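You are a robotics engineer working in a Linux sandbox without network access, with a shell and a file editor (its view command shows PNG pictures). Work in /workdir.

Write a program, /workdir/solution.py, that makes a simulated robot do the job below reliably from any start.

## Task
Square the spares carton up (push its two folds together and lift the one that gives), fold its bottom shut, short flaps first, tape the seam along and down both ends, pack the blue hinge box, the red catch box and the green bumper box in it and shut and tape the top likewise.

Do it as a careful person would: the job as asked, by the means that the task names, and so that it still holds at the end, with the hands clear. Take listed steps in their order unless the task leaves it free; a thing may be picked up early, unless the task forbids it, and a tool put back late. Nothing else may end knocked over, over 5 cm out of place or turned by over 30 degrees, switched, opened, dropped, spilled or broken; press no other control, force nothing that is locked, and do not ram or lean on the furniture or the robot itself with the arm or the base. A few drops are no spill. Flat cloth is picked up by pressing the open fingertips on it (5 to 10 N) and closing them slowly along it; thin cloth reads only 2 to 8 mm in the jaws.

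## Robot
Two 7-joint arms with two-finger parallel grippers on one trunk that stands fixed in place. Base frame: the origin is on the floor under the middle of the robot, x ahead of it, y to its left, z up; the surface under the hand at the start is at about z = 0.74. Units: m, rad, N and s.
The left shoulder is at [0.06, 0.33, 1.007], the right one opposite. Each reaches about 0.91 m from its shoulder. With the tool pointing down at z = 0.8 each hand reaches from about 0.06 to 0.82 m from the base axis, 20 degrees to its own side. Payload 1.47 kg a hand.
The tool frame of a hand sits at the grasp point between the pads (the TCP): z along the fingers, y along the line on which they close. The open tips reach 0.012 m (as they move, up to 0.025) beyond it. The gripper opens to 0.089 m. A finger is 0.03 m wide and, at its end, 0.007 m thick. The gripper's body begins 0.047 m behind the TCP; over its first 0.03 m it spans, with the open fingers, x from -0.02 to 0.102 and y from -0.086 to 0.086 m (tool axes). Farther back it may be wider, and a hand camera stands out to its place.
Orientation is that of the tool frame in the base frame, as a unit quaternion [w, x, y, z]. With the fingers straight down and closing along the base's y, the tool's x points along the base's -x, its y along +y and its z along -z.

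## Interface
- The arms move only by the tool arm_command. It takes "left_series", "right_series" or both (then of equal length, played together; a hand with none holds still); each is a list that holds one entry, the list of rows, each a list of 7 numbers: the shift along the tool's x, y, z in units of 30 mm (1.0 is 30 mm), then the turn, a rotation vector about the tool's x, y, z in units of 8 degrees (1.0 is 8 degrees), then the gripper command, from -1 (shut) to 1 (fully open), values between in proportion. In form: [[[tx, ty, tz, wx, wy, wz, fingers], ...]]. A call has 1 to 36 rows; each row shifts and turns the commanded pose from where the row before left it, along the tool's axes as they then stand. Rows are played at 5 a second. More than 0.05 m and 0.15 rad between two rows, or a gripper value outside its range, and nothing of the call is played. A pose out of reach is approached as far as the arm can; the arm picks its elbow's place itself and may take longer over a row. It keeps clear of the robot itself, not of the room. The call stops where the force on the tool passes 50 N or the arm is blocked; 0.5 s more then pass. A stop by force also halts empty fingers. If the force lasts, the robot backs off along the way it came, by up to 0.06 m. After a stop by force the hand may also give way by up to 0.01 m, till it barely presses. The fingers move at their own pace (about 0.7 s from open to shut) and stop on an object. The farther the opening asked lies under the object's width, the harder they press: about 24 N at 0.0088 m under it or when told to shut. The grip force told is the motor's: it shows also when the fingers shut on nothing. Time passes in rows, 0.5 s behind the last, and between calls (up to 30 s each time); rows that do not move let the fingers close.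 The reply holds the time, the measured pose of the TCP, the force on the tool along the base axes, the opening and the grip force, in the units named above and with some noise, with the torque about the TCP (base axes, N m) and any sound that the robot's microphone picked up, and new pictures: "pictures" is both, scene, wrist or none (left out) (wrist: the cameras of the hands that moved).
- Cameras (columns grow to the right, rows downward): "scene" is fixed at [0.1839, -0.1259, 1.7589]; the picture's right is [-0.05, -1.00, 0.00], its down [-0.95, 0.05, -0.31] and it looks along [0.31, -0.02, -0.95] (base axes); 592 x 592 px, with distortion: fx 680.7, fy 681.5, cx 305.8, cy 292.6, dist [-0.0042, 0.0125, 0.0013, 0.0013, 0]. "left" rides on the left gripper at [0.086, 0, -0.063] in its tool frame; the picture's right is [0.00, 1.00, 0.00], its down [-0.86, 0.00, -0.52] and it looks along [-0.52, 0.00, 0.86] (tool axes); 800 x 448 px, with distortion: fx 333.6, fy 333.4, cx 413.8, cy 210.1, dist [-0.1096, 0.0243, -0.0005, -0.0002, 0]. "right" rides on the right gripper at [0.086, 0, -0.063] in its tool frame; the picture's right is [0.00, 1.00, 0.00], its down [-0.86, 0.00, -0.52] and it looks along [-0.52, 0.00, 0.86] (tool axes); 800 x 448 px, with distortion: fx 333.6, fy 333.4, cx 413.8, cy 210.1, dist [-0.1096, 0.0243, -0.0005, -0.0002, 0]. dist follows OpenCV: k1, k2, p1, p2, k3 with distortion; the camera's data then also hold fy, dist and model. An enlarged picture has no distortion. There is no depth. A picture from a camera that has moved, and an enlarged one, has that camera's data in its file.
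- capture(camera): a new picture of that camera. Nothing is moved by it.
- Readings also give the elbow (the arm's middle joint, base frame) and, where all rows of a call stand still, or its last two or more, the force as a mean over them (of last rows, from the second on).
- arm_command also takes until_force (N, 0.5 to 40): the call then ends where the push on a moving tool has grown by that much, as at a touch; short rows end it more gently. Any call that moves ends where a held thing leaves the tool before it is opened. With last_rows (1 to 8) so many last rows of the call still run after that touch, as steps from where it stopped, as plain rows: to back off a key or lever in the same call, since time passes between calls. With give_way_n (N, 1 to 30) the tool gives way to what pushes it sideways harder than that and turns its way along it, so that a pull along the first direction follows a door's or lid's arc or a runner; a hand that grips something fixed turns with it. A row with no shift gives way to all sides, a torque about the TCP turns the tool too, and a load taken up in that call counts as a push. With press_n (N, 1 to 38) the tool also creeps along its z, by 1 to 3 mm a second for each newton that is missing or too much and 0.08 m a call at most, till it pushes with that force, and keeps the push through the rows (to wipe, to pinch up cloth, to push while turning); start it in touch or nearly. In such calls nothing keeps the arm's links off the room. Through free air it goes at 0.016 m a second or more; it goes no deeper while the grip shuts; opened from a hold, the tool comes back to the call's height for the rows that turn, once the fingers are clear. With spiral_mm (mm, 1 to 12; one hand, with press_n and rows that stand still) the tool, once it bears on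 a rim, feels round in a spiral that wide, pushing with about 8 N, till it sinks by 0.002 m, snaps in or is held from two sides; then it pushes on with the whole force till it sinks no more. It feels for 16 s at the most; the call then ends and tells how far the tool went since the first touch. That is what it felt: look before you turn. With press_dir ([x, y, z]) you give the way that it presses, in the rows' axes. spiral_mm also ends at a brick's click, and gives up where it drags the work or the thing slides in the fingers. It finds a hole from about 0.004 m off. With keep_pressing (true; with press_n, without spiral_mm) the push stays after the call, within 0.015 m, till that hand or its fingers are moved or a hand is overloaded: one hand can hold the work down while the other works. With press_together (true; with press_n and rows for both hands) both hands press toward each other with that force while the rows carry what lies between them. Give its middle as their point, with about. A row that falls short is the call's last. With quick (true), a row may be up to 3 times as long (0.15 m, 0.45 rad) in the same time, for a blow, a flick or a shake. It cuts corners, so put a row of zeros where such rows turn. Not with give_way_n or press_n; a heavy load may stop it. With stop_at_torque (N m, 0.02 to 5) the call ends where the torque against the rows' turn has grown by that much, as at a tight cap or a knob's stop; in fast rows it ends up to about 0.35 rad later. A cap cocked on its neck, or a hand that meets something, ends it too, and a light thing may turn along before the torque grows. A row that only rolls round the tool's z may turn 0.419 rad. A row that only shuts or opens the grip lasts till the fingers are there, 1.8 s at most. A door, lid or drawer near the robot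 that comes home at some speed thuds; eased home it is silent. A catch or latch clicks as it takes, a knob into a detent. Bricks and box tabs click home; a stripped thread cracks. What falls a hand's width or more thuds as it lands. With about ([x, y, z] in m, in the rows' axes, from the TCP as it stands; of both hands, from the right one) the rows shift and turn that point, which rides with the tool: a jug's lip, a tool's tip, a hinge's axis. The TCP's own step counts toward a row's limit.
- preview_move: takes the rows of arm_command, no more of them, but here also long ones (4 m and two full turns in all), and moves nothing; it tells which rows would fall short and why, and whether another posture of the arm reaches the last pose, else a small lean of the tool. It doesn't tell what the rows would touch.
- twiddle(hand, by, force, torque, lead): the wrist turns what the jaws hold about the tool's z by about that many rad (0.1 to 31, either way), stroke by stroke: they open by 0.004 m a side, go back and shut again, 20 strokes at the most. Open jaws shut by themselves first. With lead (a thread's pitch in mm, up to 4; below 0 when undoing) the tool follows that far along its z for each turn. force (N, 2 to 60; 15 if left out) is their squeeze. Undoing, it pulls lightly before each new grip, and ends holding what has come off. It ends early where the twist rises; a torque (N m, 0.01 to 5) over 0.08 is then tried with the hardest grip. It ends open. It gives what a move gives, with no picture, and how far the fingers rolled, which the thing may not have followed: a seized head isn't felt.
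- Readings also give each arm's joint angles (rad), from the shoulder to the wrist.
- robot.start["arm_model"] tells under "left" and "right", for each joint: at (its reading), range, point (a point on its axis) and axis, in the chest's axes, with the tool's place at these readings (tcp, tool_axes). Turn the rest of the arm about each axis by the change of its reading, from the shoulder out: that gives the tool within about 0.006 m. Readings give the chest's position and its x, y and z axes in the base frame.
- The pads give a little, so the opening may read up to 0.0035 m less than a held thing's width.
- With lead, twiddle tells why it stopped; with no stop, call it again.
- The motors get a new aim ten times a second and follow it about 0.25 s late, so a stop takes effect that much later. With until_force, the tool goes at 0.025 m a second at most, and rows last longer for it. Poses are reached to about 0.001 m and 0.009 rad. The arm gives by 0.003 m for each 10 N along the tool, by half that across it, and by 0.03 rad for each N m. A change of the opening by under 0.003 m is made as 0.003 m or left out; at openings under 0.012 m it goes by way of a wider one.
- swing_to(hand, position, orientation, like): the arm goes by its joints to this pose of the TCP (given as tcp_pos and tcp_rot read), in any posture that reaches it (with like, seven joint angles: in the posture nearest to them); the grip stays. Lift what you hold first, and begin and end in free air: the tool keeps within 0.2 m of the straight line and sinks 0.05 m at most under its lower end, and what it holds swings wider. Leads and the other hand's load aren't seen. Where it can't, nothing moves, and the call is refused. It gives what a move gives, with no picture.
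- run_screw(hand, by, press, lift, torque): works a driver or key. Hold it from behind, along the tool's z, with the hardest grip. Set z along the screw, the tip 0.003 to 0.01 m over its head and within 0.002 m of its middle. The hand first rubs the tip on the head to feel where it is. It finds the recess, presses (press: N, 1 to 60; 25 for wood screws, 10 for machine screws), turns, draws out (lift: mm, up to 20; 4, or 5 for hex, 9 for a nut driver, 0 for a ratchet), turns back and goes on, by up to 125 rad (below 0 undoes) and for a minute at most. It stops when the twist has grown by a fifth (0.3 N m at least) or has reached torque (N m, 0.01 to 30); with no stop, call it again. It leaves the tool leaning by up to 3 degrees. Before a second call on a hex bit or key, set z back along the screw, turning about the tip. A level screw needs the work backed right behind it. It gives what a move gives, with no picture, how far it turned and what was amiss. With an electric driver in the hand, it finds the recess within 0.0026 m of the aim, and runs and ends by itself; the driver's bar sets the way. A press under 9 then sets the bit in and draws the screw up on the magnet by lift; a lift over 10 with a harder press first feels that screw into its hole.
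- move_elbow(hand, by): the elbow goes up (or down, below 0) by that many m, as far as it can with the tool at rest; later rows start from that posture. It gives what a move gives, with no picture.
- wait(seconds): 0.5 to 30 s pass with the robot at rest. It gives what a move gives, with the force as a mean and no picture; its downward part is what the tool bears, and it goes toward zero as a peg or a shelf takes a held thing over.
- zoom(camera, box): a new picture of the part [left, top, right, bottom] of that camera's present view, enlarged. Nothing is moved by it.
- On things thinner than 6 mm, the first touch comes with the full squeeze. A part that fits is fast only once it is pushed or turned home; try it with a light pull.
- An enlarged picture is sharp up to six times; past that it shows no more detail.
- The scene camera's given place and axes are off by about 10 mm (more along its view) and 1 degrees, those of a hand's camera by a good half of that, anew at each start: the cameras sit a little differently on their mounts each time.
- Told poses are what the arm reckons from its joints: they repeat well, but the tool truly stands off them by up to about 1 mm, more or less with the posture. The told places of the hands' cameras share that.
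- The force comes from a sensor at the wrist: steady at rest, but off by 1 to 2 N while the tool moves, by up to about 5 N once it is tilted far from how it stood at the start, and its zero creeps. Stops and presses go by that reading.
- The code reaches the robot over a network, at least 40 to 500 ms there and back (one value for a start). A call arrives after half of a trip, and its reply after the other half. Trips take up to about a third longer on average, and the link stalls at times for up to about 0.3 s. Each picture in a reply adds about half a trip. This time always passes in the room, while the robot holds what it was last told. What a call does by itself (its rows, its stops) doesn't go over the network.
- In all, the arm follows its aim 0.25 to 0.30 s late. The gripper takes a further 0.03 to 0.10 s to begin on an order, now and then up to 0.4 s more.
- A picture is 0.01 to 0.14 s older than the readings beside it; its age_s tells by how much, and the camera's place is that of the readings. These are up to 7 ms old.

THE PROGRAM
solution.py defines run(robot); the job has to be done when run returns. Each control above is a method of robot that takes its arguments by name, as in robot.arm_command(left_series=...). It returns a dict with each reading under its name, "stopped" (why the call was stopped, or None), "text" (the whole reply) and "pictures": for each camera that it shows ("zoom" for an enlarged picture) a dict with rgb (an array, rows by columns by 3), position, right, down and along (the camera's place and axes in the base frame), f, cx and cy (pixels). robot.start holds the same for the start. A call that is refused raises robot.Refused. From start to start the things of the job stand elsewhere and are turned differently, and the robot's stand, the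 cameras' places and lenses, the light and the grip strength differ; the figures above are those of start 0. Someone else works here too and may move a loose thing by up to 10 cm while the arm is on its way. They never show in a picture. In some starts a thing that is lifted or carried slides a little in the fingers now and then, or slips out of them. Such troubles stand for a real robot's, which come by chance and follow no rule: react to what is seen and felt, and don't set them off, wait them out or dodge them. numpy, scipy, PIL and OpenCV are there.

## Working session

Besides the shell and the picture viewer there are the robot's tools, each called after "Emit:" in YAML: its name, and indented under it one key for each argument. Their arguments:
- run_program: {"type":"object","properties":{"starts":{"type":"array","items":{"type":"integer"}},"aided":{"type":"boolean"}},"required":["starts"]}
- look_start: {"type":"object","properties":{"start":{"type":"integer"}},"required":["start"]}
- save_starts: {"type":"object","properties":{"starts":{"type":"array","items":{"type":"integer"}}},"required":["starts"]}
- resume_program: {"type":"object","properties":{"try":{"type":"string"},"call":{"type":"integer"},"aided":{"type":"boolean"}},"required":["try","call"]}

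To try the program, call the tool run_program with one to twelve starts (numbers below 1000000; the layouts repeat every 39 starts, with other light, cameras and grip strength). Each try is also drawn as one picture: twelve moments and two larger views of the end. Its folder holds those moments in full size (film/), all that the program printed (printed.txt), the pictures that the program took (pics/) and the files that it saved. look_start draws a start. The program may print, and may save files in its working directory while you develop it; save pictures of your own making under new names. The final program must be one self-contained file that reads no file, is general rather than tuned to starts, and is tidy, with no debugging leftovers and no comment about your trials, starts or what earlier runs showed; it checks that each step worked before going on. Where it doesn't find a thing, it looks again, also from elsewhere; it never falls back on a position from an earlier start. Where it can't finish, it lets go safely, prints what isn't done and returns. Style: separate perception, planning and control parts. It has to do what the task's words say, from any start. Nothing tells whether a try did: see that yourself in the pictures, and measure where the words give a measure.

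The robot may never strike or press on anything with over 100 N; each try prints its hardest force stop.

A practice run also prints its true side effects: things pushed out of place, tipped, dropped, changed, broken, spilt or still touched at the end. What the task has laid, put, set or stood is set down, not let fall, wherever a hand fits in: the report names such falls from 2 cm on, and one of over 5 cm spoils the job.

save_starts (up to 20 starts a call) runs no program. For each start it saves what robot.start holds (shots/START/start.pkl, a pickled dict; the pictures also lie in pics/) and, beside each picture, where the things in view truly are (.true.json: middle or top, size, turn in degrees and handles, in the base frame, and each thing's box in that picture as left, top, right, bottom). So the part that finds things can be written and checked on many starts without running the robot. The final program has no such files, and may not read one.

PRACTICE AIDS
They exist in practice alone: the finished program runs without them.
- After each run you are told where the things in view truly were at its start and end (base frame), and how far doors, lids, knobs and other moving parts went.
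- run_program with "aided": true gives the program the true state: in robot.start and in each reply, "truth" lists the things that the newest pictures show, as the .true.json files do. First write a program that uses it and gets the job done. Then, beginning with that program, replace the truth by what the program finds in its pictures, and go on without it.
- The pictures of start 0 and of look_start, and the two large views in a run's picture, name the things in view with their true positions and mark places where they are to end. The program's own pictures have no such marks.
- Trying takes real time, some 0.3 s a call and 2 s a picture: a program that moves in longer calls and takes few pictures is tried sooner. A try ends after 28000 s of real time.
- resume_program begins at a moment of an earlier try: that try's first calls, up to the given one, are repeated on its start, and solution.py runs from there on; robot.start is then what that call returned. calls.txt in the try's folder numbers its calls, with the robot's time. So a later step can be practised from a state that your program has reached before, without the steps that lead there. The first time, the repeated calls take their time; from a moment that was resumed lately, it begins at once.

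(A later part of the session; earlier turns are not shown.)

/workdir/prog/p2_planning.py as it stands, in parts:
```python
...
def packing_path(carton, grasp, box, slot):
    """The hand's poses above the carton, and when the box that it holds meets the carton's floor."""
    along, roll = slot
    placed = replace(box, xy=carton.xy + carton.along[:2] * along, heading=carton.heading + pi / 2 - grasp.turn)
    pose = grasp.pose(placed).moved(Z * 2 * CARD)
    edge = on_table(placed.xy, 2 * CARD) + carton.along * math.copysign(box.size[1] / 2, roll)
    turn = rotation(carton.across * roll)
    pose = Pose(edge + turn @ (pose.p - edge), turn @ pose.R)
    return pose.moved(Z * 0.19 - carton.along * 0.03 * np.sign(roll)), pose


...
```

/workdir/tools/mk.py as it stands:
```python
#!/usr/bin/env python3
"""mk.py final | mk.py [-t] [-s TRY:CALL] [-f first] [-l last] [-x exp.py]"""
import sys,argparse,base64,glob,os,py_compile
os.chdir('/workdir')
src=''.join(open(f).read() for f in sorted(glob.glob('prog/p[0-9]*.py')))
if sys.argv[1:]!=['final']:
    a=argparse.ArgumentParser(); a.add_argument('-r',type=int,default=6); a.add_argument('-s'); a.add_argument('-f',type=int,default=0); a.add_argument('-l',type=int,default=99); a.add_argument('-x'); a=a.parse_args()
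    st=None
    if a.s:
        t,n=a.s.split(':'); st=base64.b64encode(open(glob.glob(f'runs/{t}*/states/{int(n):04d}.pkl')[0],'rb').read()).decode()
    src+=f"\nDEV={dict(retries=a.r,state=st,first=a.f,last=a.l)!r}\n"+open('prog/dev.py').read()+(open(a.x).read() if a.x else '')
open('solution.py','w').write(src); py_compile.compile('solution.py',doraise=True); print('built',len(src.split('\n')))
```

```bash
cd /workdir && sed -n 1,300p prog/p4_job.py
```

```text
# ======================================================================================
# The job: knowing where things are
# ======================================================================================

class Scene:
    """Looks at the things on the table, and remembers where they were seen last."""

    def __init__(self, arms):
        self.arms = arms
        self.cameras = {hand: Camera() for hand in HANDS}
        self.carton = self.gun = None
        self.boxes = dict.fromkeys(BOX_SIZES)  # those that are not packed yet

    @property
    def safe_height(self):
        """A height at which the hands pass over the carton."""
        if not self.carton or self.carton.corner < rad(15):
            return 0.88
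        return {LYING: 0.97, BOTTOM_UP: 1.05, UPRIGHT: 0.99}[self.carton.stance]

    def others(self, colour):
        return [box for box in self.boxes.values() if box.colour != colour]

    def glance(self, *hands):
        """Pictures from where the hands are."""
        return [View(self.arms.picture(hand), self.cameras[hand], self.arms.pose(hand)) for hand in hands]

    def look(self, poses, hands=HANDS):
        self.arms.go_over({hand: poses[hand] for hand in hands}, self.safe_height)
        return self.glance(*hands)

    def search(self, name, find, views=(), hands=HANDS):
        """Finds a small thing in the views, or else by looking over the table from one place after another."""
        found = find(views)
        for ahead in (0.62, 0.74, 0.46):
            if found[1] < SURE:
                found = best_of([found, find(self.look(overviews(ahead), hands))])
        if found[1] < SURE / 2:
            raise Failure(f"the {name} was nowhere to be seen")
        return found[0]

    def survey(self):
        """Finds the flat carton, calibrates the cameras on it, and finds the gun and the boxes."""
        for hand, pose in overviews(0.62).items():
            self.arms.swing(hand, pose)
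        views = self.glance(*HANDS)
        for turn in np.radians([0, 15, -15]):
            middle = spot_flat_carton(views)[0].middle
            views += self.look(looks_at(middle, turn))
            views += self.look(looks_at(middle, turn + rad(35), 0.2, 0.24))
            carton, support = find_flat_carton(views, list(self.cameras.values()))
            if support > SURE + 0.1:
                break
        else:
            raise Failure("the flat carton was nowhere to be seen")
        self.carton = carton
        views = [View(view.picture, view.camera, view.tool) for view in views]  # the fingers' places are known now
        self.gun = self.search("tape gun", find_gun, views)
        self.see_boxes(views)

    def see_boxes(self, views):
        for colour in self.boxes:
            self.boxes[colour] = self.search(f"{colour} box", partial(find_box, colour=colour, gun=self.gun), views)

    def see_box(self, colour, hand):
        """Looks at a box from where the hand is. Tells whether it lies about where it was thought to."""
        last, views = self.boxes[colour], self.glance(hand)
        box, support = find_box_again(views[0], last)
        if support < CERTAIN:
            find = partial(find_box, colour=colour, gun=self.gun)
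            box = self.search(f"{colour} box", lambda views: best_of([(box, support), find(views)]), views)
        self.boxes[colour] = replace(box, heading=last.heading + wrap(box.heading - last.heading, pi))
        return box.is_at(last, 0.02, rad(15))

    def see_gun(self):
        """Looks at the gun from above. Tells whether it lies about where it was thought to."""
        last = self.gun
        self.arms.go_over({"right": above_gun(last)}, self.safe_height)
        self.arms.move({"right": above_gun(last)})
        self.gun = self.search("tape gun", find_gun, self.glance("right"), ("right",))
        return self.gun.place.is_near(last.place, 0.02, rad(10))

    def see_gun_hold(self):
        """The right hand's pose in the axes of the gun that it holds, or None if the gun does not show."""
        hold, support = find_gun_hold(self.glance("right")[0], GUN_HOLD)
        return hold if support > SURE else None

    def see_carton(self, *guesses, hands=HANDS, views=()):
        """Finds the carton, as it was or like one of the guesses, in the views or else from one place after another."""
        guesses = [*guesses, self.carton]
        self.carton = guesses[0]
        found = find_carton(views, guesses) if views else (None, 0.0)
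        for turn, out, up in ((0.0, 0.27, 0.33), (rad(35), 0.27, 0.36), (rad(10), 0.2, 0.42)):
            if found[1] < SURE:
                views = self.look(looks_at(self.carton.middle, turn, out, up), hands)
                found = find_carton(views, guesses)
        if found[1] < SURE:
            raise Failure("the carton could not be made out")
        self.carton = found[0]
        return views

    def see_flaps(self, angles, **options):
        """Finds the standing carton, whose upper flaps should be at these angles in degrees now."""
        return self.see_carton(replace(self.carton, flaps=np.r_[np.radians(angles), self.carton.flaps[4:]]), **options)


# ======================================================================================
# The job: its steps
# ======================================================================================

class Job:
    """The steps. Each starts from what has been seen, checks what it did, and may be run again after a failure."""

    def __init__(self, robot):
        self.arms = Arms(robot)
        self.scene = Scene(self.arms)
        self.gun_home = None
        self.taken_from = {}  # the pose in which a hand gripped the box that it holds
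        self.slots = list(SLOTS)

    @property
    def carton(self):
        return self.scene.carton

    def steps(self):
        return [("finding the things", self.scene.survey),
                ("squaring the carton", self.square_carton),
                ("shutting and taping the bottom", partial(self.seal, BOTTOM_UP)),
                ("turning the carton over", partial(self.bring_carton, UPRIGHT)),
                ("packing the boxes", self.pack),
                ("shutting and taping the top", partial(self.seal, UPRIGHT)),
                ("taking the hands away", partial(self.step_aside, *HANDS))]

    def persist(self, step, tries=4):
        """Runs a step; after a failure lets go, looks at everything anew and runs it again."""
        for tried in range(1, tries + 1):
            try:
                if tried > 1 and self.carton:
                    self.scene.see_carton()
                    self.scene.see_boxes(self.scene.look(overviews(0.62)))
                return step()
            except Failure:
                self.let_go()
                if tried == tries:
                    raise

    def let_go(self):
        """Lifts the hands clear, and puts what they hold back where it came from."""
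        arms = self.arms
        with suppress(Failure):
            arms.rise(HANDS, 1.0, speed=0.06)
        for hand, pose in self.taken_from.items():
            with suppress(Failure):
                if hand in arms.loads:
                    self.put_box(hand, pose)
        self.taken_from.clear()
        with suppress(Failure):
            if self.gun_home:
                self.return_gun()

    def go_over(self, goals):
        self.arms.go_over(goals, self.scene.safe_height)

    def step_aside(self, *hands):
        away = {hand: ASIDE[hand] for hand in hands if not self.arms.aim[hand].is_near(ASIDE[hand], 0.05, 1.0)}
        if away:
            self.go_over(away)

    # ---- moving boxes

    def hover(self, hand, pose):
        if not self.arms.aim[hand].is_near(pose, 0.02, 0.2):
            self.step_aside(*(other for other in HANDS if other != hand))
            self.go_over({hand: pose.opened(OPEN)})
            self.arms.move({hand: pose.opened(OPEN)})

    def hover_at_box(self, colour, hand, pose):
        """Takes the hand to `pose` above a box. Tells whether the box still lies there."""
        self.hover(hand, pose)
        if not self.scene.see_box(colour, hand):
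            return False
        self.hover(hand, pose)  # it may have had to look from elsewhere
        return True

    def pick_box(self, colour, grasp):
        """Takes the box and lifts it. Tells whether that worked."""
        arms, scene, hand = self.arms, self.scene, grasp.hand
        for least_support in (SURE, 0.0):  # if it lay right after all, the last look was dazzled
            if not self.hover_at_box(colour, hand, grasp.pose(scene.boxes[colour]).moved(Z * HOVER)):
                break
            box = scene.boxes[colour]
            pose = grasp.pose(box)
            arms.move({hand: pose.moved(Z * (grasp.depth + 0.02))})
            if (not arms.touch({hand: [pose, pose]}, force=5.0)
                    and find_box_again(scene.glance(hand)[0], box)[1] >= least_support
                    and arms.grip(hand, grasp.width(box))):
                self.taken_from[hand] = pose
                arms.attempt({hand: arms.aim[hand].moved(Z * 0.05)}, speed=0.1)
                return hand in arms.loads
            arms.release(hand, pose.gap)
            arms.move({hand: [pose.moved(Z * 0.045), pose.moved(Z * HOVER).opened(OPEN)]})
        return False

    def put_box(self, hand, pose):
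        """Sets the box that the hand holds down on the table."""
        self.go_over({hand: pose.opened(None)})
        self.arms.move({hand: pose.moved(Z * 0.045).opened(None)})
        self.arms.set_down(hand, pose, pose.gap)
        self.arms.move({hand: [pose.moved(Z * 0.045), pose.moved(Z * HOVER).opened(OPEN)]})

    def park_box(self, colour):
        """Tries to move a box to a free place beside the work. Tells whether there was a way to try."""
        box, others = self.scene.boxes[colour], self.scene.others(colour)
        grasp = moving_grasp(box, others, self.arms.models)
        place = grasp and parking(box, grasp, others, self.carton, self.arms.models)
        if place and self.pick_box(colour, grasp):
            self.put_box(grasp.hand, grasp.pose(place))
            self.scene.boxes[colour] = place
            self.scene.see_box(colour, grasp.hand)
        return bool(place)

    def pull_box(self, colour):
        """Draws a box that cannot be gripped where it lies toward the robot, under the fingertips."""
        arms, box = self.arms, self.scene.boxes[colour]
        hand = min(HANDS, key=lambda hand: norm(arms.models[hand].shoulder[:2] - box.xy))
        if self.hover_at_box(colour, hand, pull_path(box, arms.models[hand])[0].moved(Z * 0.06).backed(0.05)):
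            start, end = pull_path(self.scene.boxes[colour], arms.models[hand])
            arms.move({hand: [start.moved(Z * 0.03), start.moved(Z * 0.004)]}, speed=0.06)
            arms.push({hand: [(-Z, 6.0)]}, most=0.025)
            arms.move({hand: end.moved(arms.aim[hand].p - start.p)}, speed=0.06)
            arms.move({hand: [end.moved(Z * 0.03), end.moved(Z * 0.06).backed(0.05).opened(OPEN)]})
            self.scene.see_box(colour, hand)

    def park_boxes(self, is_due):
        """Parks the boxes for which `is_due` holds."""
        for _ in range(10):
            due = sorted(filter(is_due, self.scene.boxes.values()), key=lambda box: box.xy[0])
            if not due:
                return
            far = [box for box in due if not moving_grasp(box, [], self.arms.models)]
            if far or not any(self.park_box(box.colour) for box in due):
                self.pull_box((far or due)[0].colour)
            if self.arms.aim["right"].p[1] > 0:
                self.step_aside("right")
        raise Failure("a box could not be moved out of the way")

    def is_unhandy(self, box):
        return not packing_grasp(box, self.scene.others(box.colour), self.arms.models)

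    # ---- squaring

    def square_carton(self):
        for _ in range(8):
            if self.carton.corner > rad(76):
                return
            flat = self.carton.corner < rad(15)
            if not self.carton.is_at(FOR_SQUARING, 0.025 if flat else 0.045, rad(7 if flat else 10)):
                self.park_boxes(lambda box: in_the_way(box, self.carton))
                self.slide_carton(next_slide(self.carton))
            elif flat:
                self.park_boxes(lambda box: in_the_way(box, self.carton) or self.is_unhandy(box))
                self.lift_fold()
            else:
                self.bend_past_square()
        raise Failure("the carton did not come square")

    def slide_carton(self, goal):
        arms, carton = self.arms, self.carton
        paths = drag_path(carton, goal)
        starts = {hand: path[0] for hand, path in paths.items()}
        self.go_over(starts)
        arms.move(shifted(starts, Z * (0.04 + WIDTH * sin(carton.corner))))
        free = arms.forces()
        arms.approach(shifted(starts, Z * 0.006), force=12.0)
        arms.push({hand: [(-Z, 9.0)] for hand in HANDS}, most=0.03, free=free)
        arms.move({hand: [pose.at_height(arms.aim[hand].p[2]) for pose in path] for hand, path in paths.items()},
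                  speed=0.08)
        self.scene.see_carton(replace(goal, corner=carton.corner))

    def lift_fold(self):
        """Pushes the two folds together and lifts the one that gives."""
        arms, carton = self.arms, self.carton
        starts = {"left": at_fold(carton, "left", rad(8), 0.012), "right": at_fold(carton, "right", rad(17), 0.012)}
        self.go_over(starts)
        arms.move(shifted(starts, Z * 0.045))
        arms.approach(shifted(starts, Z * 0.003))
        free = arms.forces()
        arms.push({hand: [(-Z, 3.0)] for hand in HANDS}, most=0.015)
        resting = dict(arms.aim)
        arms.push({hand: [(-SIDE[hand] * carton.along, 32.0), (-Z, 3.0)] for hand in HANDS}, most=0.06, free=free)
        squeeze = sum((resting[hand].p - arms.aim[hand].p) @ carton.along * SIDE[hand] - 0.012 for hand in HANDS) / 2
        lift = partial(lift_path, carton, parted(arms.aim, carton, squeeze))
        arms.move(lift(squeeze, np.radians([4, 7, 10])), speed=0.012)
        arms.move(lift(squeeze, np.radians([15, 25, 40])), speed=0.03)
        if (arms.forces()["right"] - free["right"]) @ carton.along < 11.0:  # more: it rises in one piece, still flat
            arms.move(lift(squeeze, np.radians([50, 60, 68])), speed=0.04)
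            arms.move(lift(0.0, np.radians([55, 40, 30])), speed=0.08)
        else:
```

```bash
cd /workdir && sed -n 300,600p prog/p4_job.py
```

```text
        else:
            arms.move(lift(0.0, np.radians([25, 10, 3])), speed=0.05)
        arms.move(parted({hand: arms.aim[hand] for hand in HANDS}, carton, 0.02))
        self.scene.see_carton(replace(carton, corner=rad(27)))

    def bend_past_square(self):
        """Pushes the lifted fold over so far that the carton is square once it has sprung back."""
        arms, carton = self.arms, self.carton

        def poses(corner):
            return {"left": backstop(carton, corner), "right": straddle(carton, corner, -0.005)}

        apart = parted(poses(carton.corner), carton, 0.008)
        self.go_over(apart)
        arms.move(shifted(apart, Z * 0.05), speed=0.1)
        arms.approach(apart)
        arms.push({hand: [(-SIDE[hand] * carton.along, 3.0)] for hand in HANDS}, most=0.025)
        seated = sum(arms.aim[hand].p - pose.p for hand, pose in poses(carton.corner).items()) / 2
        carton = replace(carton, xy=carton.xy + seated[:2])
        self.scene.carton = replace(carton, corner=rad(85))
        arms.move(together([poses(corner) for corner in np.linspace(carton.corner + rad(5), rad(108), 12)]), speed=0.045)
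        arms.move({"right": straddle(carton, rad(108), 0.003)}, speed=0.03)
        arms.move({"left": [arms.aim["left"].moved(Z * up - carton.along * out) for out, up in ((0.04, 0.04), (0.11, 0.08))]})
        arms.move({"right": [straddle(carton, corner, 0.003) for corner in np.radians([116, 124, 130, 135])]}, speed=0.04)
        arms.wait(3)
        arms.move({"right": [straddle(carton, corner, 0.0) for corner in np.radians([125, 115, 105, 95])]
                   + [straddle(carton, corner, -0.006).moved(carton.along * 0.005) for corner in np.radians([85, 72])]},
                  speed=0.06)
        self.scene.see_carton()

    # ---- turning

    def bring_carton(self, stance):
        """Stands the carton at the place for taping."""
        for _ in range(6):
            if self.carton.is_at(replace(FOR_TAPING, stance=stance), 0.025, rad(7)):
                return
            self.carry(*next_carry(self.carton, stance))
        raise Failure(f"the carton could not be stood {stance}")

    def carry(self, goal, rolls):
        """Clamps the carton by its ends and sets it down as `goal`, the hands rolling from one angle to the other."""
        arms, carton = self.arms, self.carton
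        touching = clamp(carton.middle, carton.heading, rolls[0])
        self.go_over(parted(touching, carton, 0.06))
        arms.move(shifted(parted(touching, carton, 0.06), Z * 0.03), speed=0.1)
        arms.approach(together([parted(touching, carton, distance) for distance in (0.03, 0.004)]))
        arms.push({hand: [(-SIDE[hand] * carton.along, 11.0)] for hand in HANDS}, most=0.025)
        spread = (arms.aim["right"].p - touching["right"].p) @ carton.along
        arms.attempt(carry_path(carton, goal, rolls, spread), speed=0.1)
        held = {hand: arms.aim[hand] for hand in HANDS}
        lowest = clamp(goal.middle - Z * 0.008, goal.heading, rolls[1], spread)["left"].p[2]
        arms.attempt(shifted(held, Z * (lowest - held["left"].p[2])), speed=0.015, hold=0, until_force=2.5)
        outward = unit(held["right"].p - held["left"].p)
        arms.move({hand: arms.aim[hand].moved(SIDE[hand] * outward * 0.035) for hand in HANDS}, speed=0.05)
        self.scene.see_carton(goal)

    # ---- shutting and taping

    def seal(self, stance):
        """Folds the upper end shut and tapes it."""
        self.bring_carton(stance)
        for _ in range(3):
            if min(self.carton.flaps[[1, 3]]) < rad(82) and max(self.carton.flaps[[0, 2]]) < rad(20):
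                self.fold_short_flaps()
        free = self.fold_long_flaps()
        self.pick_gun()
        self.tape(free)
        self.return_gun()
        views = self.scene.see_flaps([90, 90, 90, 90])
        views += self.scene.look(looks_at(self.carton.middle, rad(55), 0.27, 0.3), ("right",))
        if min(self.carton.flaps[[0, 2]]) < rad(75) or min(find_tape(views, self.carton)) < 0.7:
            raise Failure("the tape does not run along the seam and down both ends")

    def fold_short_flaps(self):
        """Bends them far into the carton and holds them there, so that they spring back only to level."""
        arms, carton = self.arms, self.carton
        poses_at = partial(on_short_flaps, carton)
        first = min(carton.flaps[[1, 3]]) - rad(25)
        self.go_over(poses_at(first))
        arms.approach(poses_at(first))
        arms.move(sweep(poses_at, first, rad(149)), speed=0.05)
        arms.wait(15)
        arms.move(sweep(poses_at, rad(149), rad(65)), speed=0.08)
        self.scene.see_flaps(np.degrees(carton.flaps[:4]) * [1, 0, 1, 0] + [0, 85, 0, 85])

    def fold_long_flaps(self):
        """Folds them down, and leaves the left hand holding its one. Returns what the hands felt when free."""
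        arms, carton = self.arms, self.carton
        poses_at = partial(on_long_flaps, carton)
        first = min(carton.flaps[[0, 2]]) - rad(22)
        behind = {hand: pose.backed(0.06) for hand, pose in poses_at(first).items()}
        self.go_over(behind)
        arms.move(behind)
        arms.approach(poses_at(first))
        free = arms.forces()
        if arms.touch(sweep(poses_at, first, max(first, rad(60))), force=13.0):
            arms.move(together([poses_at(first), behind]), speed=0.05)
            raise Failure("the long flaps jammed")
        arms.move(sweep(poses_at, max(first, rad(60)), rad(93)), speed=0.04)
        arms.push({"right": [(-Z, 12.0)]}, most=0.02, free=free)
        nearer = sweep(partial(poses_at, radius=0.026), rad(25), rad(90))  # leaves the seam free for the gun
        arms.move({"left": sweep(poses_at, rad(90), rad(35))["left"] + nearer["left"]}, speed=0.06)
        arms.push({"left": [(-Z, 16.0)]}, most=0.03, free=free)
        arms.move({"right": sweep(poses_at, rad(90), rad(40))["right"]}, speed=0.08)
        self.hold_flap(free)
        self.scene.see_flaps([90, 90, 55, 90], hands=("right",))
        if self.carton.flaps[0] < rad(75):
            raise Failure("the left hand does not hold its flap down")
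        return free

    def hold_flap(self, free):
        self.arms.push({"left": [(-Z, 20.0), (self.carton.across, 0.0)]}, most=0.03, free=free)

    def pick_gun(self):
        arms = self.arms
        for _ in range(4):
            if not self.scene.see_gun():
                continue
            gun = self.scene.gun
            pose = gun.place.then(GUN_HOLD).opened(GUN_GAP)
            arms.move({"right": pose.moved(Z * 0.05)})
            if not arms.touch({"right": [pose, pose]}, force=5.0) and arms.grip("right", GUN_HANDLE_WIDTH):
                hold = self.scene.see_gun_hold()
                if hold and hold.is_near(GUN_HOLD, 0.008, rad(6)):
                    self.gun_home = self.gun_home or gun.place
                    arms.move({"right": arms.aim["right"].moved(Z * 0.10)}, speed=0.08)
                    return
            arms.release("right", GUN_GAP)
            arms.move({"right": pose.moved(Z * 0.10)})
        raise Failure("the tape gun could not be gripped")

    def return_gun(self):
        """Lays the gun where it came from, and makes sure that it lies there."""
        arms = self.arms
        for _ in range(3):
            if "right" not in arms.loads:
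                self.scene.see_gun()
                if self.scene.gun.place.is_near(self.gun_home, 0.03, rad(15)):
                    self.gun_home = None
                    return
                self.pick_gun()
            if arms.aim["right"].p[2] > self.gun_home.p[2] + 0.13:
                arms.travel({"right": carrying_pose(self.carton)})
            pose = self.gun_home.then(self.scene.see_gun_hold() or GUN_HOLD)
            arms.travel({"right": pose.moved(Z * 0.10)})
            arms.move({"right": pose.moved(Z * 0.02)}, speed=0.08)
            arms.set_down("right", pose, GUN_GAP)
            arms.move({"right": arms.aim["right"].moved(Z * 0.08)})
            self.scene.gun = Gun(self.gun_home)
        raise Failure("the tape gun could not be put back")

    def tape(self, free):
        """Tapes the seam with the gun in the right hand, then takes both hands off the carton."""
        arms = self.arms
        arms.travel({"right": carrying_pose(self.carton)})
        hold = self.scene.see_gun_hold()
        if not hold or not hold.is_near(GUN_HOLD, 0.02, rad(12)):
            raise Failure("the tape gun has slipped in the fingers")
        self.hold_flap(free)
        try:
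            self.lay_tape(hold)
        finally:
            arms.rise(("right",), carrying_pose(self.carton).p[2], speed=0.06)
            arms.travel({"right": carrying_pose(self.carton)})
            arms.move({"left": arms.aim["left"].moved(Z * 0.04)}, speed=0.05)

    def lay_tape(self, hold):
        """Rolls up the far end, along the seam and down the near end, and cuts the tape there."""
        arms, carton = self.arms, self.carton
        end = LENGTH / 2 + CARD + ROLLER_RADIUS

        def go(*stations, speed):
            """Takes the roller through stations: along the seam, up from it, and the gun's tilt in degrees."""
            arms.move({"right": [taping_pose(carton, hold, along, up, rad(tilt)) for along, up, tilt in stations]},
                      speed=speed, spin=0.4)

        def press(way, force, free=None):
            """Presses the roller on the carton, and tells how far it had to go."""
            before = arms.aim["right"].p
            arms.push({"right": [(way, force)]}, most=0.035, free=free, give=0.0009)
            return (arms.aim["right"].p - before) @ way

        go((-end - 0.015, 0.07, 20), speed=0.15)
        go((-end - 0.015, 0.0, 8), (-end - 0.012, -0.03, 2), (-end - 0.005, -0.044, 0), speed=0.08)
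        wall = -end - 0.005 + press(carton.along, 5.0)
        felt = (arms.pose("right").then(hold.inverse()).then(Pose(GUN_ROLLER, np.eye(3))).p - carton.top) @ carton.along
        go((wall, -0.005, 6), speed=0.03)
        carton = replace(carton, xy=carton.xy + carton.along[:2] * np.clip(felt + end - 0.002, -0.008, 0.008))
        go((-end - 0.006, 0.0, 8), (-end - 0.006, 0.065, 20), (-0.089, 0.065, 20), speed=0.08)
        free = arms.forces()
        go((-0.089, 0.014, 20), speed=0.04)  # the roller brings the right-hand flap down
        top = 0.014 - press(-Z, 10.0, free)
        go((-0.05, top, 27), (0.0, top, 38), speed=0.035)
        top -= press(-Z, 7.5, free)  # the gun gives more as it tilts
        go((0.05, top, 50), speed=0.035)
        top -= press(-Z, 6.0, free)
        go((0.094, top - 0.001, 58), speed=0.035)
        go((0.105, 0.018, 58), (end + 0.01, 0.012, 58), (end + 0.012, -0.008, 58), speed=0.05)
        wall = end + 0.012 - press(-carton.along, 6.0)
        go((wall, -0.043, 58), speed=0.03)
        go((end + 0.01, -0.042, 58), (end + 0.02, -0.04, 30), speed=0.05)  # tilted so, the blade meets the wall
        press(-carton.along, 4.0)
        go((end + 0.045, -0.02, 30), (end + 0.045, 0.07, 20), speed=0.08)

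    # ---- packing

    def pack(self):
        for _ in range(12):
            if not self.scene.boxes:
                return
            self.bring_carton(UPRIGHT)
            if max(self.carton.flaps[[0, 2]]) > rad(-30):
                self.splay_long_flaps()
                continue
            # A box that lies on its side goes last, into the middle, where the short flaps pass over it.
            colour = min(self.scene.boxes, key=lambda colour: self.scene.boxes[colour].size[2] > 0.039)
            self.park_boxes(lambda box: box.colour == colour and self.is_unhandy(box))
            self.step_aside("right")
            if len(self.slots) == 1:
                self.spread_boxes()
            self.pack_box(colour)
        raise Failure(f"these boxes are not in the carton: {', '.join(self.scene.boxes)}")

    def splay_long_flaps(self):
        """Bends them outward, to make room for the hand."""
        arms, carton = self.arms, self.carton
        poses_at = partial(inside_long_flaps, carton)
        first = max(carton.flaps[[0, 2]]) + rad(20)
        self.go_over(poses_at(first))
        arms.approach(poses_at(first))
        arms.move(sweep(poses_at, first, rad(-92)), speed=0.05)
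        arms.wait(5)
        arms.move(sweep(poses_at, rad(-92), rad(-20)), speed=0.08)
        self.scene.see_flaps([-48, 0, -48, 0])

    def spread_boxes(self):
        """Pushes the first two boxes to the carton's ends."""
        arms, pose = self.arms, spreading_pose(self.carton)
        self.go_over({"left": pose})
        arms.move({"left": pose.moved(Z * 0.11)}, speed=0.06)
        arms.approach({"left": pose}, force=4.0)
        arms.move({"left": [pose.opened(gap) for gap in (0.03, 0.045, 0.058, 0.068, 0.068)]})
        arms.release("left", 0.055)
        arms.move({"left": arms.aim["left"].moved(Z * 0.2)})

    def pack_box(self, colour):
        arms, scene = self.arms, self.scene
        grasp = packing_grasp(scene.boxes[colour], scene.others(colour), arms.models)
        if not self.pick_box(colour, grasp):
            return
        box = scene.boxes[colour]
        above, pose = packing_path(self.carton, grasp, box, self.slots[0])
        self.go_over({"left": above})
        arms.move({"left": above})
        if not arms.touch({"left": pose.moved(Z * 0.01)}, force=5.0):
            arms.touch({"left": pose.moved(-Z * 0.012)}, force=2.5, speed=0.015)
        if arms.aim["left"].p[2] > pose.p[2] + 0.02:
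            arms.move({"left": above}, speed=0.06)
            raise Failure(f"the {colour} box did not go down to the carton's floor")
        arms.release("left", box.size[1] + 0.006)
        arms.move({"left": [arms.aim["left"].backed(0.03), above]}, speed=0.06)
        views = scene.see_carton(views=scene.glance("left"))
        if not shows_inside(views, self.carton, colour):
            raise Failure(f"the {colour} box is not seen in the carton")
        del scene.boxes[colour], self.slots[0]


def run(robot):
    job = Job(robot)
    steps = job.steps()
    for i, (name, step) in enumerate(steps):
        try:
            job.persist(step)
        except Failure as failure:
            print(f"Stopped while {name}: {failure}. Not done: {', '.join(name for name, _ in steps[i:])}.")
            return
    print("The carton is packed, and taped at the bottom and the top.")
```

```bash
cd /workdir && sed -i 's/return pose.moved(Z \* 0.19 - carton.along \* 0.03 \* np.sign(roll)), pose/return pose.moved(Z * 0.19 + carton.along * 0.03 * np.sign(roll)), pose/' prog/p2_planning.py && grep -n "0.19" prog/p2_planning.py && ls runs/059*/states | tail -12 && tail -30 runs/059*/log.txt && tools/mk.py -r 0 -s 059:327 -f 4
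```

```text
407:    return pose.moved(Z * 0.19 + carton.along * 0.03 * np.sign(roll)), pose
0226.pkl
0229.pkl
0260.pkl
0279.pkl
0292.pkl
0305.pkl
0318.pkl
0327.pkl
0328.pkl
0342.pkl
[319] 714s x17 |l F(0.7,-0.2,-0.3) e(-1,-1,-1) |r F(-0.3,0.8,-0.2)
[320] 718s x16 |l F(0.7,-0.4,0.4) |r F(-0.3,0.2,0.1)
[321] 723s x22 |l F(0.0,1.9,3.0) e(-0,2,3) |r F(-0.8,-2.4,4.7) e(0,-1,3)
[322] 728s wait |r F(-1.1,-1.8,4.1)
[323] 731s x8 |l F(0.7,-0.3,-0.3) |r F(-0.3,0.5,0.4) e(2,-0,0)
[324] 732s x2 |l F(0.5,-0.4,0.4) |r F(-0.2,1.1,0.1)
[325] 736s x17 |l F(0.5,-0.1,-0.1) |r F(-0.2,0.5,0.1)
  >> find_carton[2] upright (0.4511,-0.1853) h-128.9 a92.8 (-52,-0,-51,-0,88,93,90,94) s=0.86 ERR (0.5,-0.7) h-0.2 a0.2 true(-51,-0,-50,0) 1.5s
-- bring_carton upright @327
-- park_boxes @327
[328] 741s x10 |r F(0.1,0.6,-0.2)
-- pack_box blue @328
-- pick_box blue Grasp(hand='left', turn=0.0, lean=0.15707963267948966, depth=0.013) @328
[329] 744s x12 |l F(0.2,-0.1,-0.1) e(0,-1,2)
[330] 746s x5 |l F(0.7,-0.2,0.1)
  >> find_box_again[1] blue (0.6150,0.3117) h9.5 s=0.82 ERR (-0.0,1.7) h-0.5 0.0s
[332] 747s x4 |l F(0.7,-0.7,0.0)
[333] 749s x8 |l F(0.5,-0.3,-0.2)
  >> find_box_again[1] blue (0.6150,0.3108) h11.5 s=0.64 ERR (-0.0,0.8) h1.5 0.0s
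[335] 751s x3 |l F(0.6,-0.1,0.0) g51.9
[336] 752s x4 |l F(0.7,-0.2,-1.7) g51.9
[337] 754s x4 |l F(0.5,-0.3,-1.1) g51.9
[338] 758s x14 |l F(0.5,-0.2,-1.5) g51.9
[339] 759s x2 |l F(0.4,0.1,-1.4) g51.9
[340] 762s x36 |l F(0.7,-0.4,-1.4) e(-22,-0,131) g51.9 !! stopped in row 11 (left hand): touch
[341] 763s x5 |l F(0.3,-0.1,-1.4) g51.9
!!!! RETRY Failure("the blue box did not go down to the carton's floor") pack>pack_box
   snap letf=-0 frtf=-50 batf=-51 lew=87 ritf=-0 baw=93 lebf=90 frbf=90 babf=90 riw=87 ribf=90 blu(-0.081,-0.002,0.223)y90t22
FAILED too many retries
end @342 cpu 15
built 2059
```

Emit:
resume_program:
  try: "059_start29"
  call: 327
  aided: true

```text
start 29: the program ran to its end; ended at 1093 s after 158 calls; force stops 0; side effects: none; picture: runs/060_start29/film.png
truly, at the start (base frame, m): blue hinge box middle [0.907, 0.241, 0.758], turned 82.0 degrees; spares carton inside top [0.631, 0.2, 0.813], turned -175.0 degrees; red catch box middle [0.841, 0.023, 0.759], turned -176.0 degrees; green bumper box middle [0.864, -0.097, 0.754], turned -96.0 degrees; spares carton back top flap middle [0.502, 0.058, 0.751], turned to 0.0 degrees (shut 90.0, open 0.0); spares carton right top flap middle [0.472, 0.059, 0.744], turned to -0.0 degrees (shut 90.0, open 0.0); spares carton back bottom flap middle [0.488, 0.23, 0.751], turned to 0.0 degrees (shut 90.0, open 0.0); spares carton right bottom flap middle [0.458, 0.223, 0.744], turned to -0.0 degrees (shut 90.0, open 0.0); spares carton back wall middle [0.495, 0.144, 0.751], turned to 178.0 degrees (shut 90.0, open 0.0); spares carton right wall middle [0.465, 0.141, 0.744], turned to 2.0 degrees (shut 90.0, open 0.0); spares carton front top flap middle [0.642, 0.07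, 0.742], turned to 0.0 degrees (shut 90.0, open 0.0); spares carton left top flap middle [0.671, 0.076, 0.748], turned to 0.0 degrees (shut 90.0, open 0.0); spares carton front bottom flap middle [0.627, 0.242, 0.742], turned to 0.0 degrees (shut 90.0, open 0.0); spares carton left bottom flap middle [0.657, 0.24, 0.748], turned to 0.0 degrees (shut 90.0, open 0.0); spares carton left wall middle [0.664, 0.158, 0.748], turned to 2.0 degrees (shut 90.0, open 0.0)
truly, at the end (base frame, m): spares carton middle [0.509, -0.234, 0.792], turned -127.0 degrees; spares carton right top flap middle [0.411, -0.244, 0.839], turned to 90.0 degrees (shut 90.0, open 0.0); spares carton right wall middle [0.39, -0.272, 0.792], turned to 89.0 degrees (shut 90.0, open 0.0); spares carton front top flap middle [0.481, -0.213, 0.843], turned to 90.2 degrees (shut 90.0, open 0.0); spares carton back top flap middle [0.422, -0.171, 0.843], turned to 90.3 degrees (shut 90.0, open 0.0); spares carton left top flap middle [0.492, -0.139, 0.839], turned to 90.0 degrees (shut 90.0, open 0.0); spares carton back wall middle [0.394, -0.149, 0.792], turned to 91.0 degrees (shut 90.0, open 0.0); red tape gun middle [0.65, -0.405, 0.769], turned 0.0 degrees; spares carton left wall middle [0.513, -0.111, 0.792], turned to 89.0 degrees (shut 90.0, open 0.0)
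truly, parts that move: spares carton back top flap turns from 90 (shut) to 0 (open) degrees: 0 at the start, -51.2 to 90.3 on the way, 90.3 at the end; spares carton right top flap turns from 90 (shut) to 0 (open) degrees: -0 at the start, -0.1 to 138.5 on the way, 90 at the end; spares carton back bottom flap turns from 90 (shut) to 0 (open) degrees: 0 at the start, 0 to 90.3 on the way, 90 at the end; spares carton right bottom flap turns from 90 (shut) to 0 (open) degrees: -0 at the start, -0 to 92.2 on the way, 89.7 at the end; spares carton back wall turns from 90 (shut) to 0 (open) degrees: 178 at the start, 90.9 to 178 on the way, 91 at the end; spares carton right wall turns from 90 (shut) to 0 (open) degrees: 2 at the start, 2 to 89.1 on the way, 89 at the end; spares carton front top flap turns from 90 (shut) to 0 (open) degrees: 0 at the start, -88 to 90.3 on the way, 90.2 at the end; spares carton left top flap turns from 90 (shut) to 0 (open) degrees: 0 at the start, 0 to 140.9 on the way, 90 at the end
finished @485
```

```bash
cd /workdir && cat runs/060*/log.txt | cut -c1-200
```

```text
==== step 4 packing the boxes @327
-- pack @327
-- bring_carton upright @327
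-- park_boxes @327
[328] 740s x10 |r F(-0.1,0.7,0.2)
-- pack_box blue @328
-- pick_box blue Grasp(hand='left', turn=0.0, lean=0.15707963267948966, depth=0.013) @328
[329] 743s x12 |l F(0.5,-0.2,0.0) e(0,-1,2)
[330] 745s x5 |l F(0.6,-0.3,-0.1)
  >> find_box_again[1] blue (0.6148,0.3116) h9.5 s=0.81 ERR (-0.2,1.6) h-0.5 0.0s
[332] 747s x4 |l F(0.8,-0.2,0.0)
[333] 749s x8 |l F(0.8,-0.3,0.0)
  >> find_box_again[1] blue (0.6149,0.3110) h11.6 s=0.64 ERR (-0.1,1.0) h1.6 0.0s
[335] 750s x3 |l F(0.7,-0.4,0.1) g51.9
[336] 752s x4 |l F(0.5,-0.3,-1.8) g51.9
[337] 754s x4 |l F(0.6,-0.3,-1.4) g51.9
[338] 757s x14 |l F(0.5,-0.2,-1.7) g51.9
[339] 758s x2 |l F(0.7,-0.4,-1.7) g51.9
[340] 766s x36 |l F(1.1,-0.1,-1.7) e(-0,-2,-2) g51.9
[341] 767s x1 |l F(0.6,0.0,-1.6) e(-1,-1,-1) g51.9
[342] 768s x8 |l F(0.5,-0.2,0.0) e(-0,-1,12) g51.9 !! stopped in row 5 (left hand): touch
[343] 770s x3 |l F(0.8,-0.4,-0.1)
[344] 774s x18 |l F(0.8,-0.2,0.0)
  >> find_carton[1] upright (0.4504,-0.1874) h-128.9 a92.8 (-50,-0,-51,-1,88,93,90,93) s=0.77 ERR (-0.1,0.0) h-0.3 a0.4 true(-51,-0,-50,0) 1.4s
  >> shows_inside[1] True 0.0s
-- bring_carton upright @345
-- park_boxes @345
-- pack_box red @345
-- pick_box red Grasp(hand='left', turn=0.0, lean=0.15707963267948966, depth=0.013) @345
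[346] 780s x14 |l F(0.8,-0.2,0.0) e(0,-2,1)
[347] 782s x5 |l F(0.6,-0.3,0.0)
  >> find_box_again[1] red (0.4974,0.3102) h11.0 s=0.82 ERR (0.4,0.2) h1.0 0.0s
[349] 783s x4 |l F(0.7,-0.4,0.0)
[350] 786s x8 |l F(0.6,-0.3,0.2)
  >> find_box_again[1] red (0.4973,0.3107) h11.2 s=0.61 ERR (0.3,0.7) h1.2 0.0s
[352] 787s x3 |l F(0.6,-0.1,0.2) g48.0
[353] 789s x4 |l F(0.5,-0.3,-1.2) g48.0
[354] 790s x4 |l F(0.5,-0.3,-0.8) g48.0
[355] 794s x14 |l F(0.5,-0.2,-1.0) e(-0,1,-1) g48.0
[356] 795s x2 |l F(0.2,-0.2,-0.8) g48.0
[357] 803s x36 |l F(0.4,-0.5,-0.8) e(-1,-1,-3) g48.0
[358] 804s x1 |l F(0.9,0.1,-0.8) e(-0,-1,-3) g48.0
[359] 805s x8 |l F(0.5,-0.4,0.1) e(-0,-1,12) g48.0 !! stopped in row 5 (left hand): touch
[360] 807s x3 |l F(0.7,-0.4,-0.2)
[361] 811s x18 |l F(0.4,-0.2,-0.2)
  >> find_carton[1] upright (0.4509,-0.1882) h-129.1 a93.0 (-47,3,-51,36,88,92,89,92) s=0.67 ERR (0.2,0.8) h-0.5 a0.6 true(-51,-0,-50,0) 7.1s
  >> shows_inside[1] True 0.0s
-- bring_carton upright @362
-- park_boxes @362
-- spread_boxes @362
[363] 821s x5 |l F(0.3,-0.4,-0.2) e(0,-1,1)
[364] 823s x10 |l F(0.7,-0.4,0.1)
[365] 828s x23 |l F(0.6,-0.3,-0.1)
[366] 831s x6 |l F(1.3,-0.2,-0.3)
[367] 833s x3 |l F(0.6,-0.4,-0.1)
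[368] 835s x8 |l F(0.5,-0.3,0.1)
-- pack_box green @368
-- pick_box green Grasp(hand='left', turn=3.141592653589793, lean=0.15707963267948966, depth=0.013) @368
[369] 839s x14 |l F(0.4,-0.2,-0.2)
[370] 841s x5 |l F(0.6,-0.1,-0.1)
  >> find_box_again[1] green (0.6902,0.2109) h101.2 s=0.78 ERR (0.2,-0.1) h1.2 0.0s
[372] 842s x4 |l F(0.6,-0.1,-0.1)
[373] 844s x8 |l F(0.5,-0.3,0.0)
  >> find_box_again[1] green (0.6912,0.2113) h99.0 s=0.53 ERR (1.2,0.3) h-1.0 0.0s
[375] 846s x3 |l F(0.5,-0.3,-0.1)
[376] 847s x5 |l F(0.8,-0.1,-0.1)
  >> find_box_again[1] green (0.6899,0.2107) h99.8 s=0.79 ERR (-0.1,-0.3) h-0.2 0.0s
[378] 849s x4 |l F(0.2,-0.1,0.4)
[379] 851s x8 |l F(0.5,-0.3,0.1)
  >> find_box_again[1] green (0.6912,0.2112) h99.0 s=0.69 ERR (1.2,0.2) h-1.0 0.0s
[381] 853s x3 |l F(0.4,-0.5,0.2) g39.2
[382] 854s x4 |l F(0.5,-0.3,-0.5) g39.2
[383] 856s x5 |l F(0.4,-0.5,-1.0) e(1,0,-2) g39.2
[384] 860s x14 |l F(0.7,-0.2,-0.2) e(2,-1,-1) g39.2
[385] 861s x2 |l F(0.4,-0.5,-0.5) g39.2
[386] 869s x36 |l F(0.8,-0.1,-0.5) g39.2
[387] 870s x1 |l F(0.5,-0.5,-0.3) g39.2
[388] 872s x8 |l F(0.6,-0.1,0.2) e(-0,-1,8) g39.2 !! stopped in row 7 (left hand): touch
[389] 873s x3 |l F(0.5,-0.2,-0.5)
[390] 877s x18 |l F(1.0,-0.1,-0.1)
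  >> find_carton[1] upright (0.4507,-0.1872) h-128.9 a92.5 (-48,3,-51,27,88,91,89,92) s=0.73 ERR (-0.4,-0.0) h-0.3 a0.3 true(-51,-0,-50,0) 2.8s
  >> shows_inside[1] True 0.0s
==== step 5 shutting and taping the top @391
-- seal upright @391
-- bring_carton upright @391
-- fold_short_flaps @391
[392] 881s x1 |l F(0.7,-0.4,0.0)
[393] 886s x20 |l F(0.7,-0.7,-0.3) |r F(0.1,0.6,-0.1)
[394] 891s x19 |l F(0.7,-0.4,0.2) |r F(0.3,0.5,-0.2)
[395] 896s x26 |l F(2.9,-0.4,5.3) e(4,1,5) |r F(-7.1,-2.9,12.4) e(-4,1,7)
[396] 912s wait |l F(3.2,-0.2,5.1) |r F(-6.7,-2.3,12.0)
[397] 914s x9 |l F(0.5,-0.5,-0.2) |r F(0.1,0.5,0.5)
[398] 916s x3 |l F(0.5,-0.4,0.1) |r F(-0.1,0.7,0.0)
[399] 920s x12 |l F(0.8,-0.4,-0.1) |r F(0.0,0.3,0.0)
  >> find_carton[2] upright (0.4485,-0.1877) h-128.8 a92.6 (-51,83,-51,85,88,91,89,92) s=0.84 ERR (0.7,-0.6) h-0.2 a0.2 true(-51,84,-50,85) 2.5s
-- fold_long_flaps @401
[402] 927s x17 |l F(0.7,-0.2,-0.4) |r F(0.3,0.5,0.1)
[403] 928s x4 |l F(0.6,-0.3,-0.1) |r F(-0.2,0.6,-0.3)
[404] 932s x13 |l F(0.7,-0.5,-0.2) |r F(-0.0,0.2,0.1)
[405] 938s x32 |l F(-1.1,-2.9,4.7) e(-1,0,3) |r F(0.9,5.1,2.9) e(1,3,2)
[406] 941s x8 |l F(-0.7,-1.0,4.9) e(-1,1,4) |r F(0.4,3.4,4.4) e(0,2,3)
[407] 942s x2 |l F(-0.7,-0.8,5.1) |r F(1.4,1.3,8.5) e(0,2,4)
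[408] 943s x2 |l F(-0.8,-0.6,4.9) |r F(4.4,0.7,13.8) e(0,2,6)
[409] 944s x2 |l F(-0.7,-0.3,4.7) |r F(4.5,0.9,13.8) e(0,2,5)
[410] 945s x2 |l F(-0.8,-0.5,4.6) |r F(2.3,0.8,11.3) e(0,2,5)
[411] 948s x16 |l F(-0.5,-5.1,6.4) e(0,-1,4) |r F(2.0,1.0,10.9)
[412] 950s x2 |l F(-0.8,-5.4,9.3) e(0,0,6) |r F(1.9,1.1,10.6)
[413] 950s x2 |l F(-1.3,-6.2,12.3) e(-0,1,8) |r F(1.9,1.1,10.7)
[414] 952s x2 |l F(-1.9,-6.2,14.8) e(-0,1,10) |r F(1.8,1.1,10.7)
[415] 954s x7 |l F(-1.8,-6.5,14.9) |r F(-0.1,0.4,0.0)
[416] 954s x2 |l F(-1.4,-1.6,16.6) e(0,4,12) r(1.0,-0.4,-0.0)
[417] 955s x2 |l F(-2.0,-2.5,20.0) e(0,5,14) r(1.2,-0.5,-0.1)
[418] 956s x2 |l F(-0.8,2.4,17.9) e(0,6,14) r(1.3,-0.5,-0.1)
[419] 957s x2 |l F(-1.7,-2.5,20.2) e(0,4,14) r(1.2,-0.5,0.0)
[420] 958s x2 |l F(-1.7,-2.3,20.1) e(0,4,14) r(1.1,-0.5,0.0)
[421] 960s x3 |l F(-1.9,-3.4,20.5) |r F(0.1,0.6,-0.3)
[422] 964s x17 |l F(-1.5,-2.3,19.8) |r F(-0.2,0.5,-0.4)
  >> find_carton[1] upright (0.4501,-0.1916) h-127.3 a91.1 (82,84,53,81,88,91,89,92) s=0.73 ERR (1.4,-1.2) h0.2 a-0.1 true(90,90,53,90) 1.7s
-- pick_gun @423
[424] 971s x20 |l F(-1.5,-2.2,19.8) |r F(0.2,0.2,-0.1)
[425] 972s x4 |l F(-1.4,-1.7,19.5) |r F(-0.1,0.3,-0.2)
  >> find_gun[1] gun (0.6485,-0.4058,0.7690) h0.4 s=0.74 ERR (-0.5,-2.8,-0.0) r(-0.0,0.0,1.4) 0.2s
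[427] 974s x5 |l F(-1.7,-2.1,20.1) |r F(-0.1,0.5,-0.1)
[428] 977s x12 |l F(-1.4,-1.7,19.9) |r F(0.0,0.0,0.0)
[429] 978s x3 |l F(-1.5,-1.8,19.7) |r F(-1.1,0.0,-0.2) g22.0
  >> find_gun_hold[1] pose (-0.0579,-0.0170,0.0048) z(0.739,0.000,-0.673) s=0.89 ERR (0.1,0.6,1.1) r(0.0,-0.5,-0.0) 0.1s
[431] 981s x8 |l F(-1.3,-2.1,20.0) |r F(-0.1,0.4,-3.7) g22.0
-- tape @431
[432] 989s x33 |l F(-1.3,-2.0,19.8) |r F(-0.2,0.2,-4.3) g22.0
  >> find_gun_hold[1] pose (-0.0595,-0.0170,0.0053) z(0.791,0.000,-0.612) s=0.90 ERR (-0.4,0.8,0.6) r(0.0,-1.1,-0.0) 0.1s
[434] 990s x2 |l F(-0.9,0.6,18.8) e(1,6,14) r(1.3,-0.6,0.0) |r F(-0.2,0.2,-4.2) g22.0
[435] 991s x2 |l F(-1.8,-1.9,20.7) e(1,5,14) r(1.3,-0.5,0.1) |r F(-0.1,0.3,-4.3) g22.0
-- lay_tape pose (-0.0595,-0.0170,0.0053) z(0.791,0.000,-0.612) @435
[436] 994s x13 |l F(-0.9,0.9,19.3) |r F(0.2,0.3,-4.2) e(0,0,-2) g22.0
[437] 997s x10 |l F(-0.5,2.4,17.7) |r F(-0.0,0.5,-4.1) g22.0
[438] 998s x2 |l F(-0.6,1.4,18.4) |r F(-1.4,0.2,-3.9) g22.0
[439] 999s x2 |l F(-0.9,-0.3,19.8) |r F(-2.9,0.4,-4.2) r(-0.3,0.8,0.0) g22.0
[440] 1000s x2 |l F(-0.8,1.7,18.9) |r F(-3.7,0.2,-4.5) r(-0.4,1.0,0.1) g22.0
[441] 1001s x2 |l F(-0.4,-0.5,18.9) |r F(-3.9,0.0,-4.5) r(-0.3,1.2,0.1) g22.0 !! heard: rip
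[442] 1003s x9 |l F(-0.7,-1.0,19.5) |r F(-4.1,0.1,-4.6) e(-1,-1,-2) r(-0.5,1.0,0.0) g22.0 !! heard: rip
[443] 1006s x10 |l F(-0.7,0.1,19.3) |r F(0.1,0.3,-4.5) e(1,0,-1) g22.0
[444] 1008s x8 |l F(-0.6,0.2,19.0) |r F(-0.1,0.6,-1.1) g22.0
[445] 1009s x2 |l F(-0.7,0.6,18.7) |r F(1.5,-0.2,6.0) e(1,0,3) g22.0 !! heard: rip
[446] 1014s x24 |l F(-0.1,0.0,17.7) |r F(-0.6,0.1,2.4) e(1,-0,1) r(-0.3,0.9,0.1) g22.0 !! heard: rip, rip, rip
[447] 1018s x14 |l F(-0.4,-0.6,17.8) |r F(0.5,0.2,1.5) e(1,-1,0) g22.0 !! heard: rip, rip
[448] 1020s x11 |l F(-0.4,-0.1,17.6) |r F(-0.1,-0.2,1.6) e(1,-1,1) g22.0 !! heard: rip, rip
[449] 1023s x9 |l F(-0.2,-0.5,17.9) |r F(0.3,-0.0,-4.0) e(1,-1,1) g22.0
[450] 1024s x2 |l F(-0.3,-0.5,18.0) |r F(0.2,0.2,-4.0) g22.0
[451] 1025s x2 |l F(-0.2,-0.4,17.7) |r F(0.5,0.0,-4.3) g22.0
[452] 1026s x2 |l F(-0.4,-0.6,17.6) |r F(2.1,0.4,-4.2) e(2,-0,1) r(-0.3,-1.0,-0.1) g22.0 !! heard: rip
[453] 1027s x2 |l F(-0.4,-0.4,18.0) |r F(5.6,-0.1,-3.5) e(3,0,1) r(-0.1,-1.6,0.0) g22.0
[454] 1029s x7 |l F(-0.3,-0.6,17.8) |r F(5.3,0.4,-3.5) e(4,0,1) r(-0.1,-1.5,-0.1) g22.0 !! heard: rip
[455] 1032s x13 |l F(-0.2,-0.4,17.6) |r F(0.1,0.2,-4.2) e(1,-1,1) g22.0
[456] 1033s x2 |l F(-0.5,-0.4,17.8) |r F(-0.2,0.3,-4.5) g22.0
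[457] 1034s x2 |l F(-0.4,-0.5,17.6) |r F(-0.0,-0.1,-4.1) g22.0
[458] 1035s x2 |l F(-0.4,-0.6,17.7) |r F(0.1,0.2,-4.0) e(1,-0,1) g22.0
[459] 1036s x2 |l F(-0.3,-0.3,17.7) |r F(0.3,0.2,-4.3) g22.0
[460] 1037s x2 |l F(-0.3,-0.8,17.6) |r F(1.5,0.5,-3.6) g22.0 !! heard: snap
[461] 1038s x2 |l F(-0.6,-0.4,17.9) |r F(3.4,0.3,-3.5) e(2,-0,0) r(-0.2,-1.1,0.1) g22.0
[462] 1041s x12 |l F(-0.3,-0.9,17.6) |r F(-0.0,0.4,-4.1) g22.0
[463] 1043s x5 |l F(-0.4,-1.1,17.7) |r F(-0.2,0.3,-4.2) g22.0
[464] 1044s x6 |l F(0.4,-0.4,-0.4) |r F(0.3,0.5,-4.4) g22.0
-- return_gun @464
[465] 1046s x4 |r F(-0.1,0.2,-4.3) g22.0
  >> find_gun_hold[1] pose (-0.0598,-0.0170,0.0053) z(0.799,-0.000,-0.601) s=0.90 ERR (0.0,0.7,0.8) r(0.0,-1.3,0.0) 0.2s
[467] 1055s x36 |r F(0.0,-0.2,-4.0) e(-1,-2,0) g22.0
[468] 1056s x3 |r F(-0.1,0.1,-4.2) e(-1,-1,-1) g22.0
[469] 1058s x6 |r F(-0.1,0.1,-4.2) g22.0
[470] 1060s x11 |r F(-0.1,0.7,-2.7) e(0,0,11) g22.0 !! stopped in row 10 (right hand): touch
[471] 1062s x3 |r F(0.2,0.0,0.8)
[472] 1063s x4 |r F(0.3,0.1,0.2)
[473] 1064s x4 |r F(-0.0,0.2,0.9)
[474] 1066s x4 |r F(0.2,0.0,0.2)
[475] 1068s x4 |r F(0.2,0.2,0.1) e(-1,1,1)
  >> find_gun[1] gun (0.6483,-0.4070,0.7690) h-0.7 s=0.87 ERR (-1.7,-2.0,-0.0) r(-0.0,0.0,-0.7) 0.2s
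[477] 1069s x3 |l F(0.6,-0.4,0.0) |r F(0.2,0.5,0.0)
[478] 1074s x20 |l F(0.6,-0.4,-0.2) |r F(0.1,0.6,-0.1)
[479] 1078s swing_to |l F(0.5,-0.2,-0.2) lq(0.31,0.26,0.38,1.46,0.04,1.39,1.97) el(0.17,0.27,1.28)
[480] 1079s x2 |l F(0.7,-0.4,-0.2)
  >> find_carton[2] upright (0.4506,-0.1916) h-127.3 a91.4 (94,90,91,90,88,91,89,92) s=0.70 ERR (0.4,-0.8) h-0.1 a0.6 true(90,90,90,90) 6.1s
[483] 1088s x10 |r F(-0.1,0.4,-0.1)
  >> find_tape[3] [1. 1. 1.] 0.1s
==== step 6 taking the hands away @484
[485] 1093s x17 |l F(0.7,-0.2,-0.3) e(2,-3,-2) |r F(0.1,0.2,-0.5)
FINISHED
end @485 cpu 37
```

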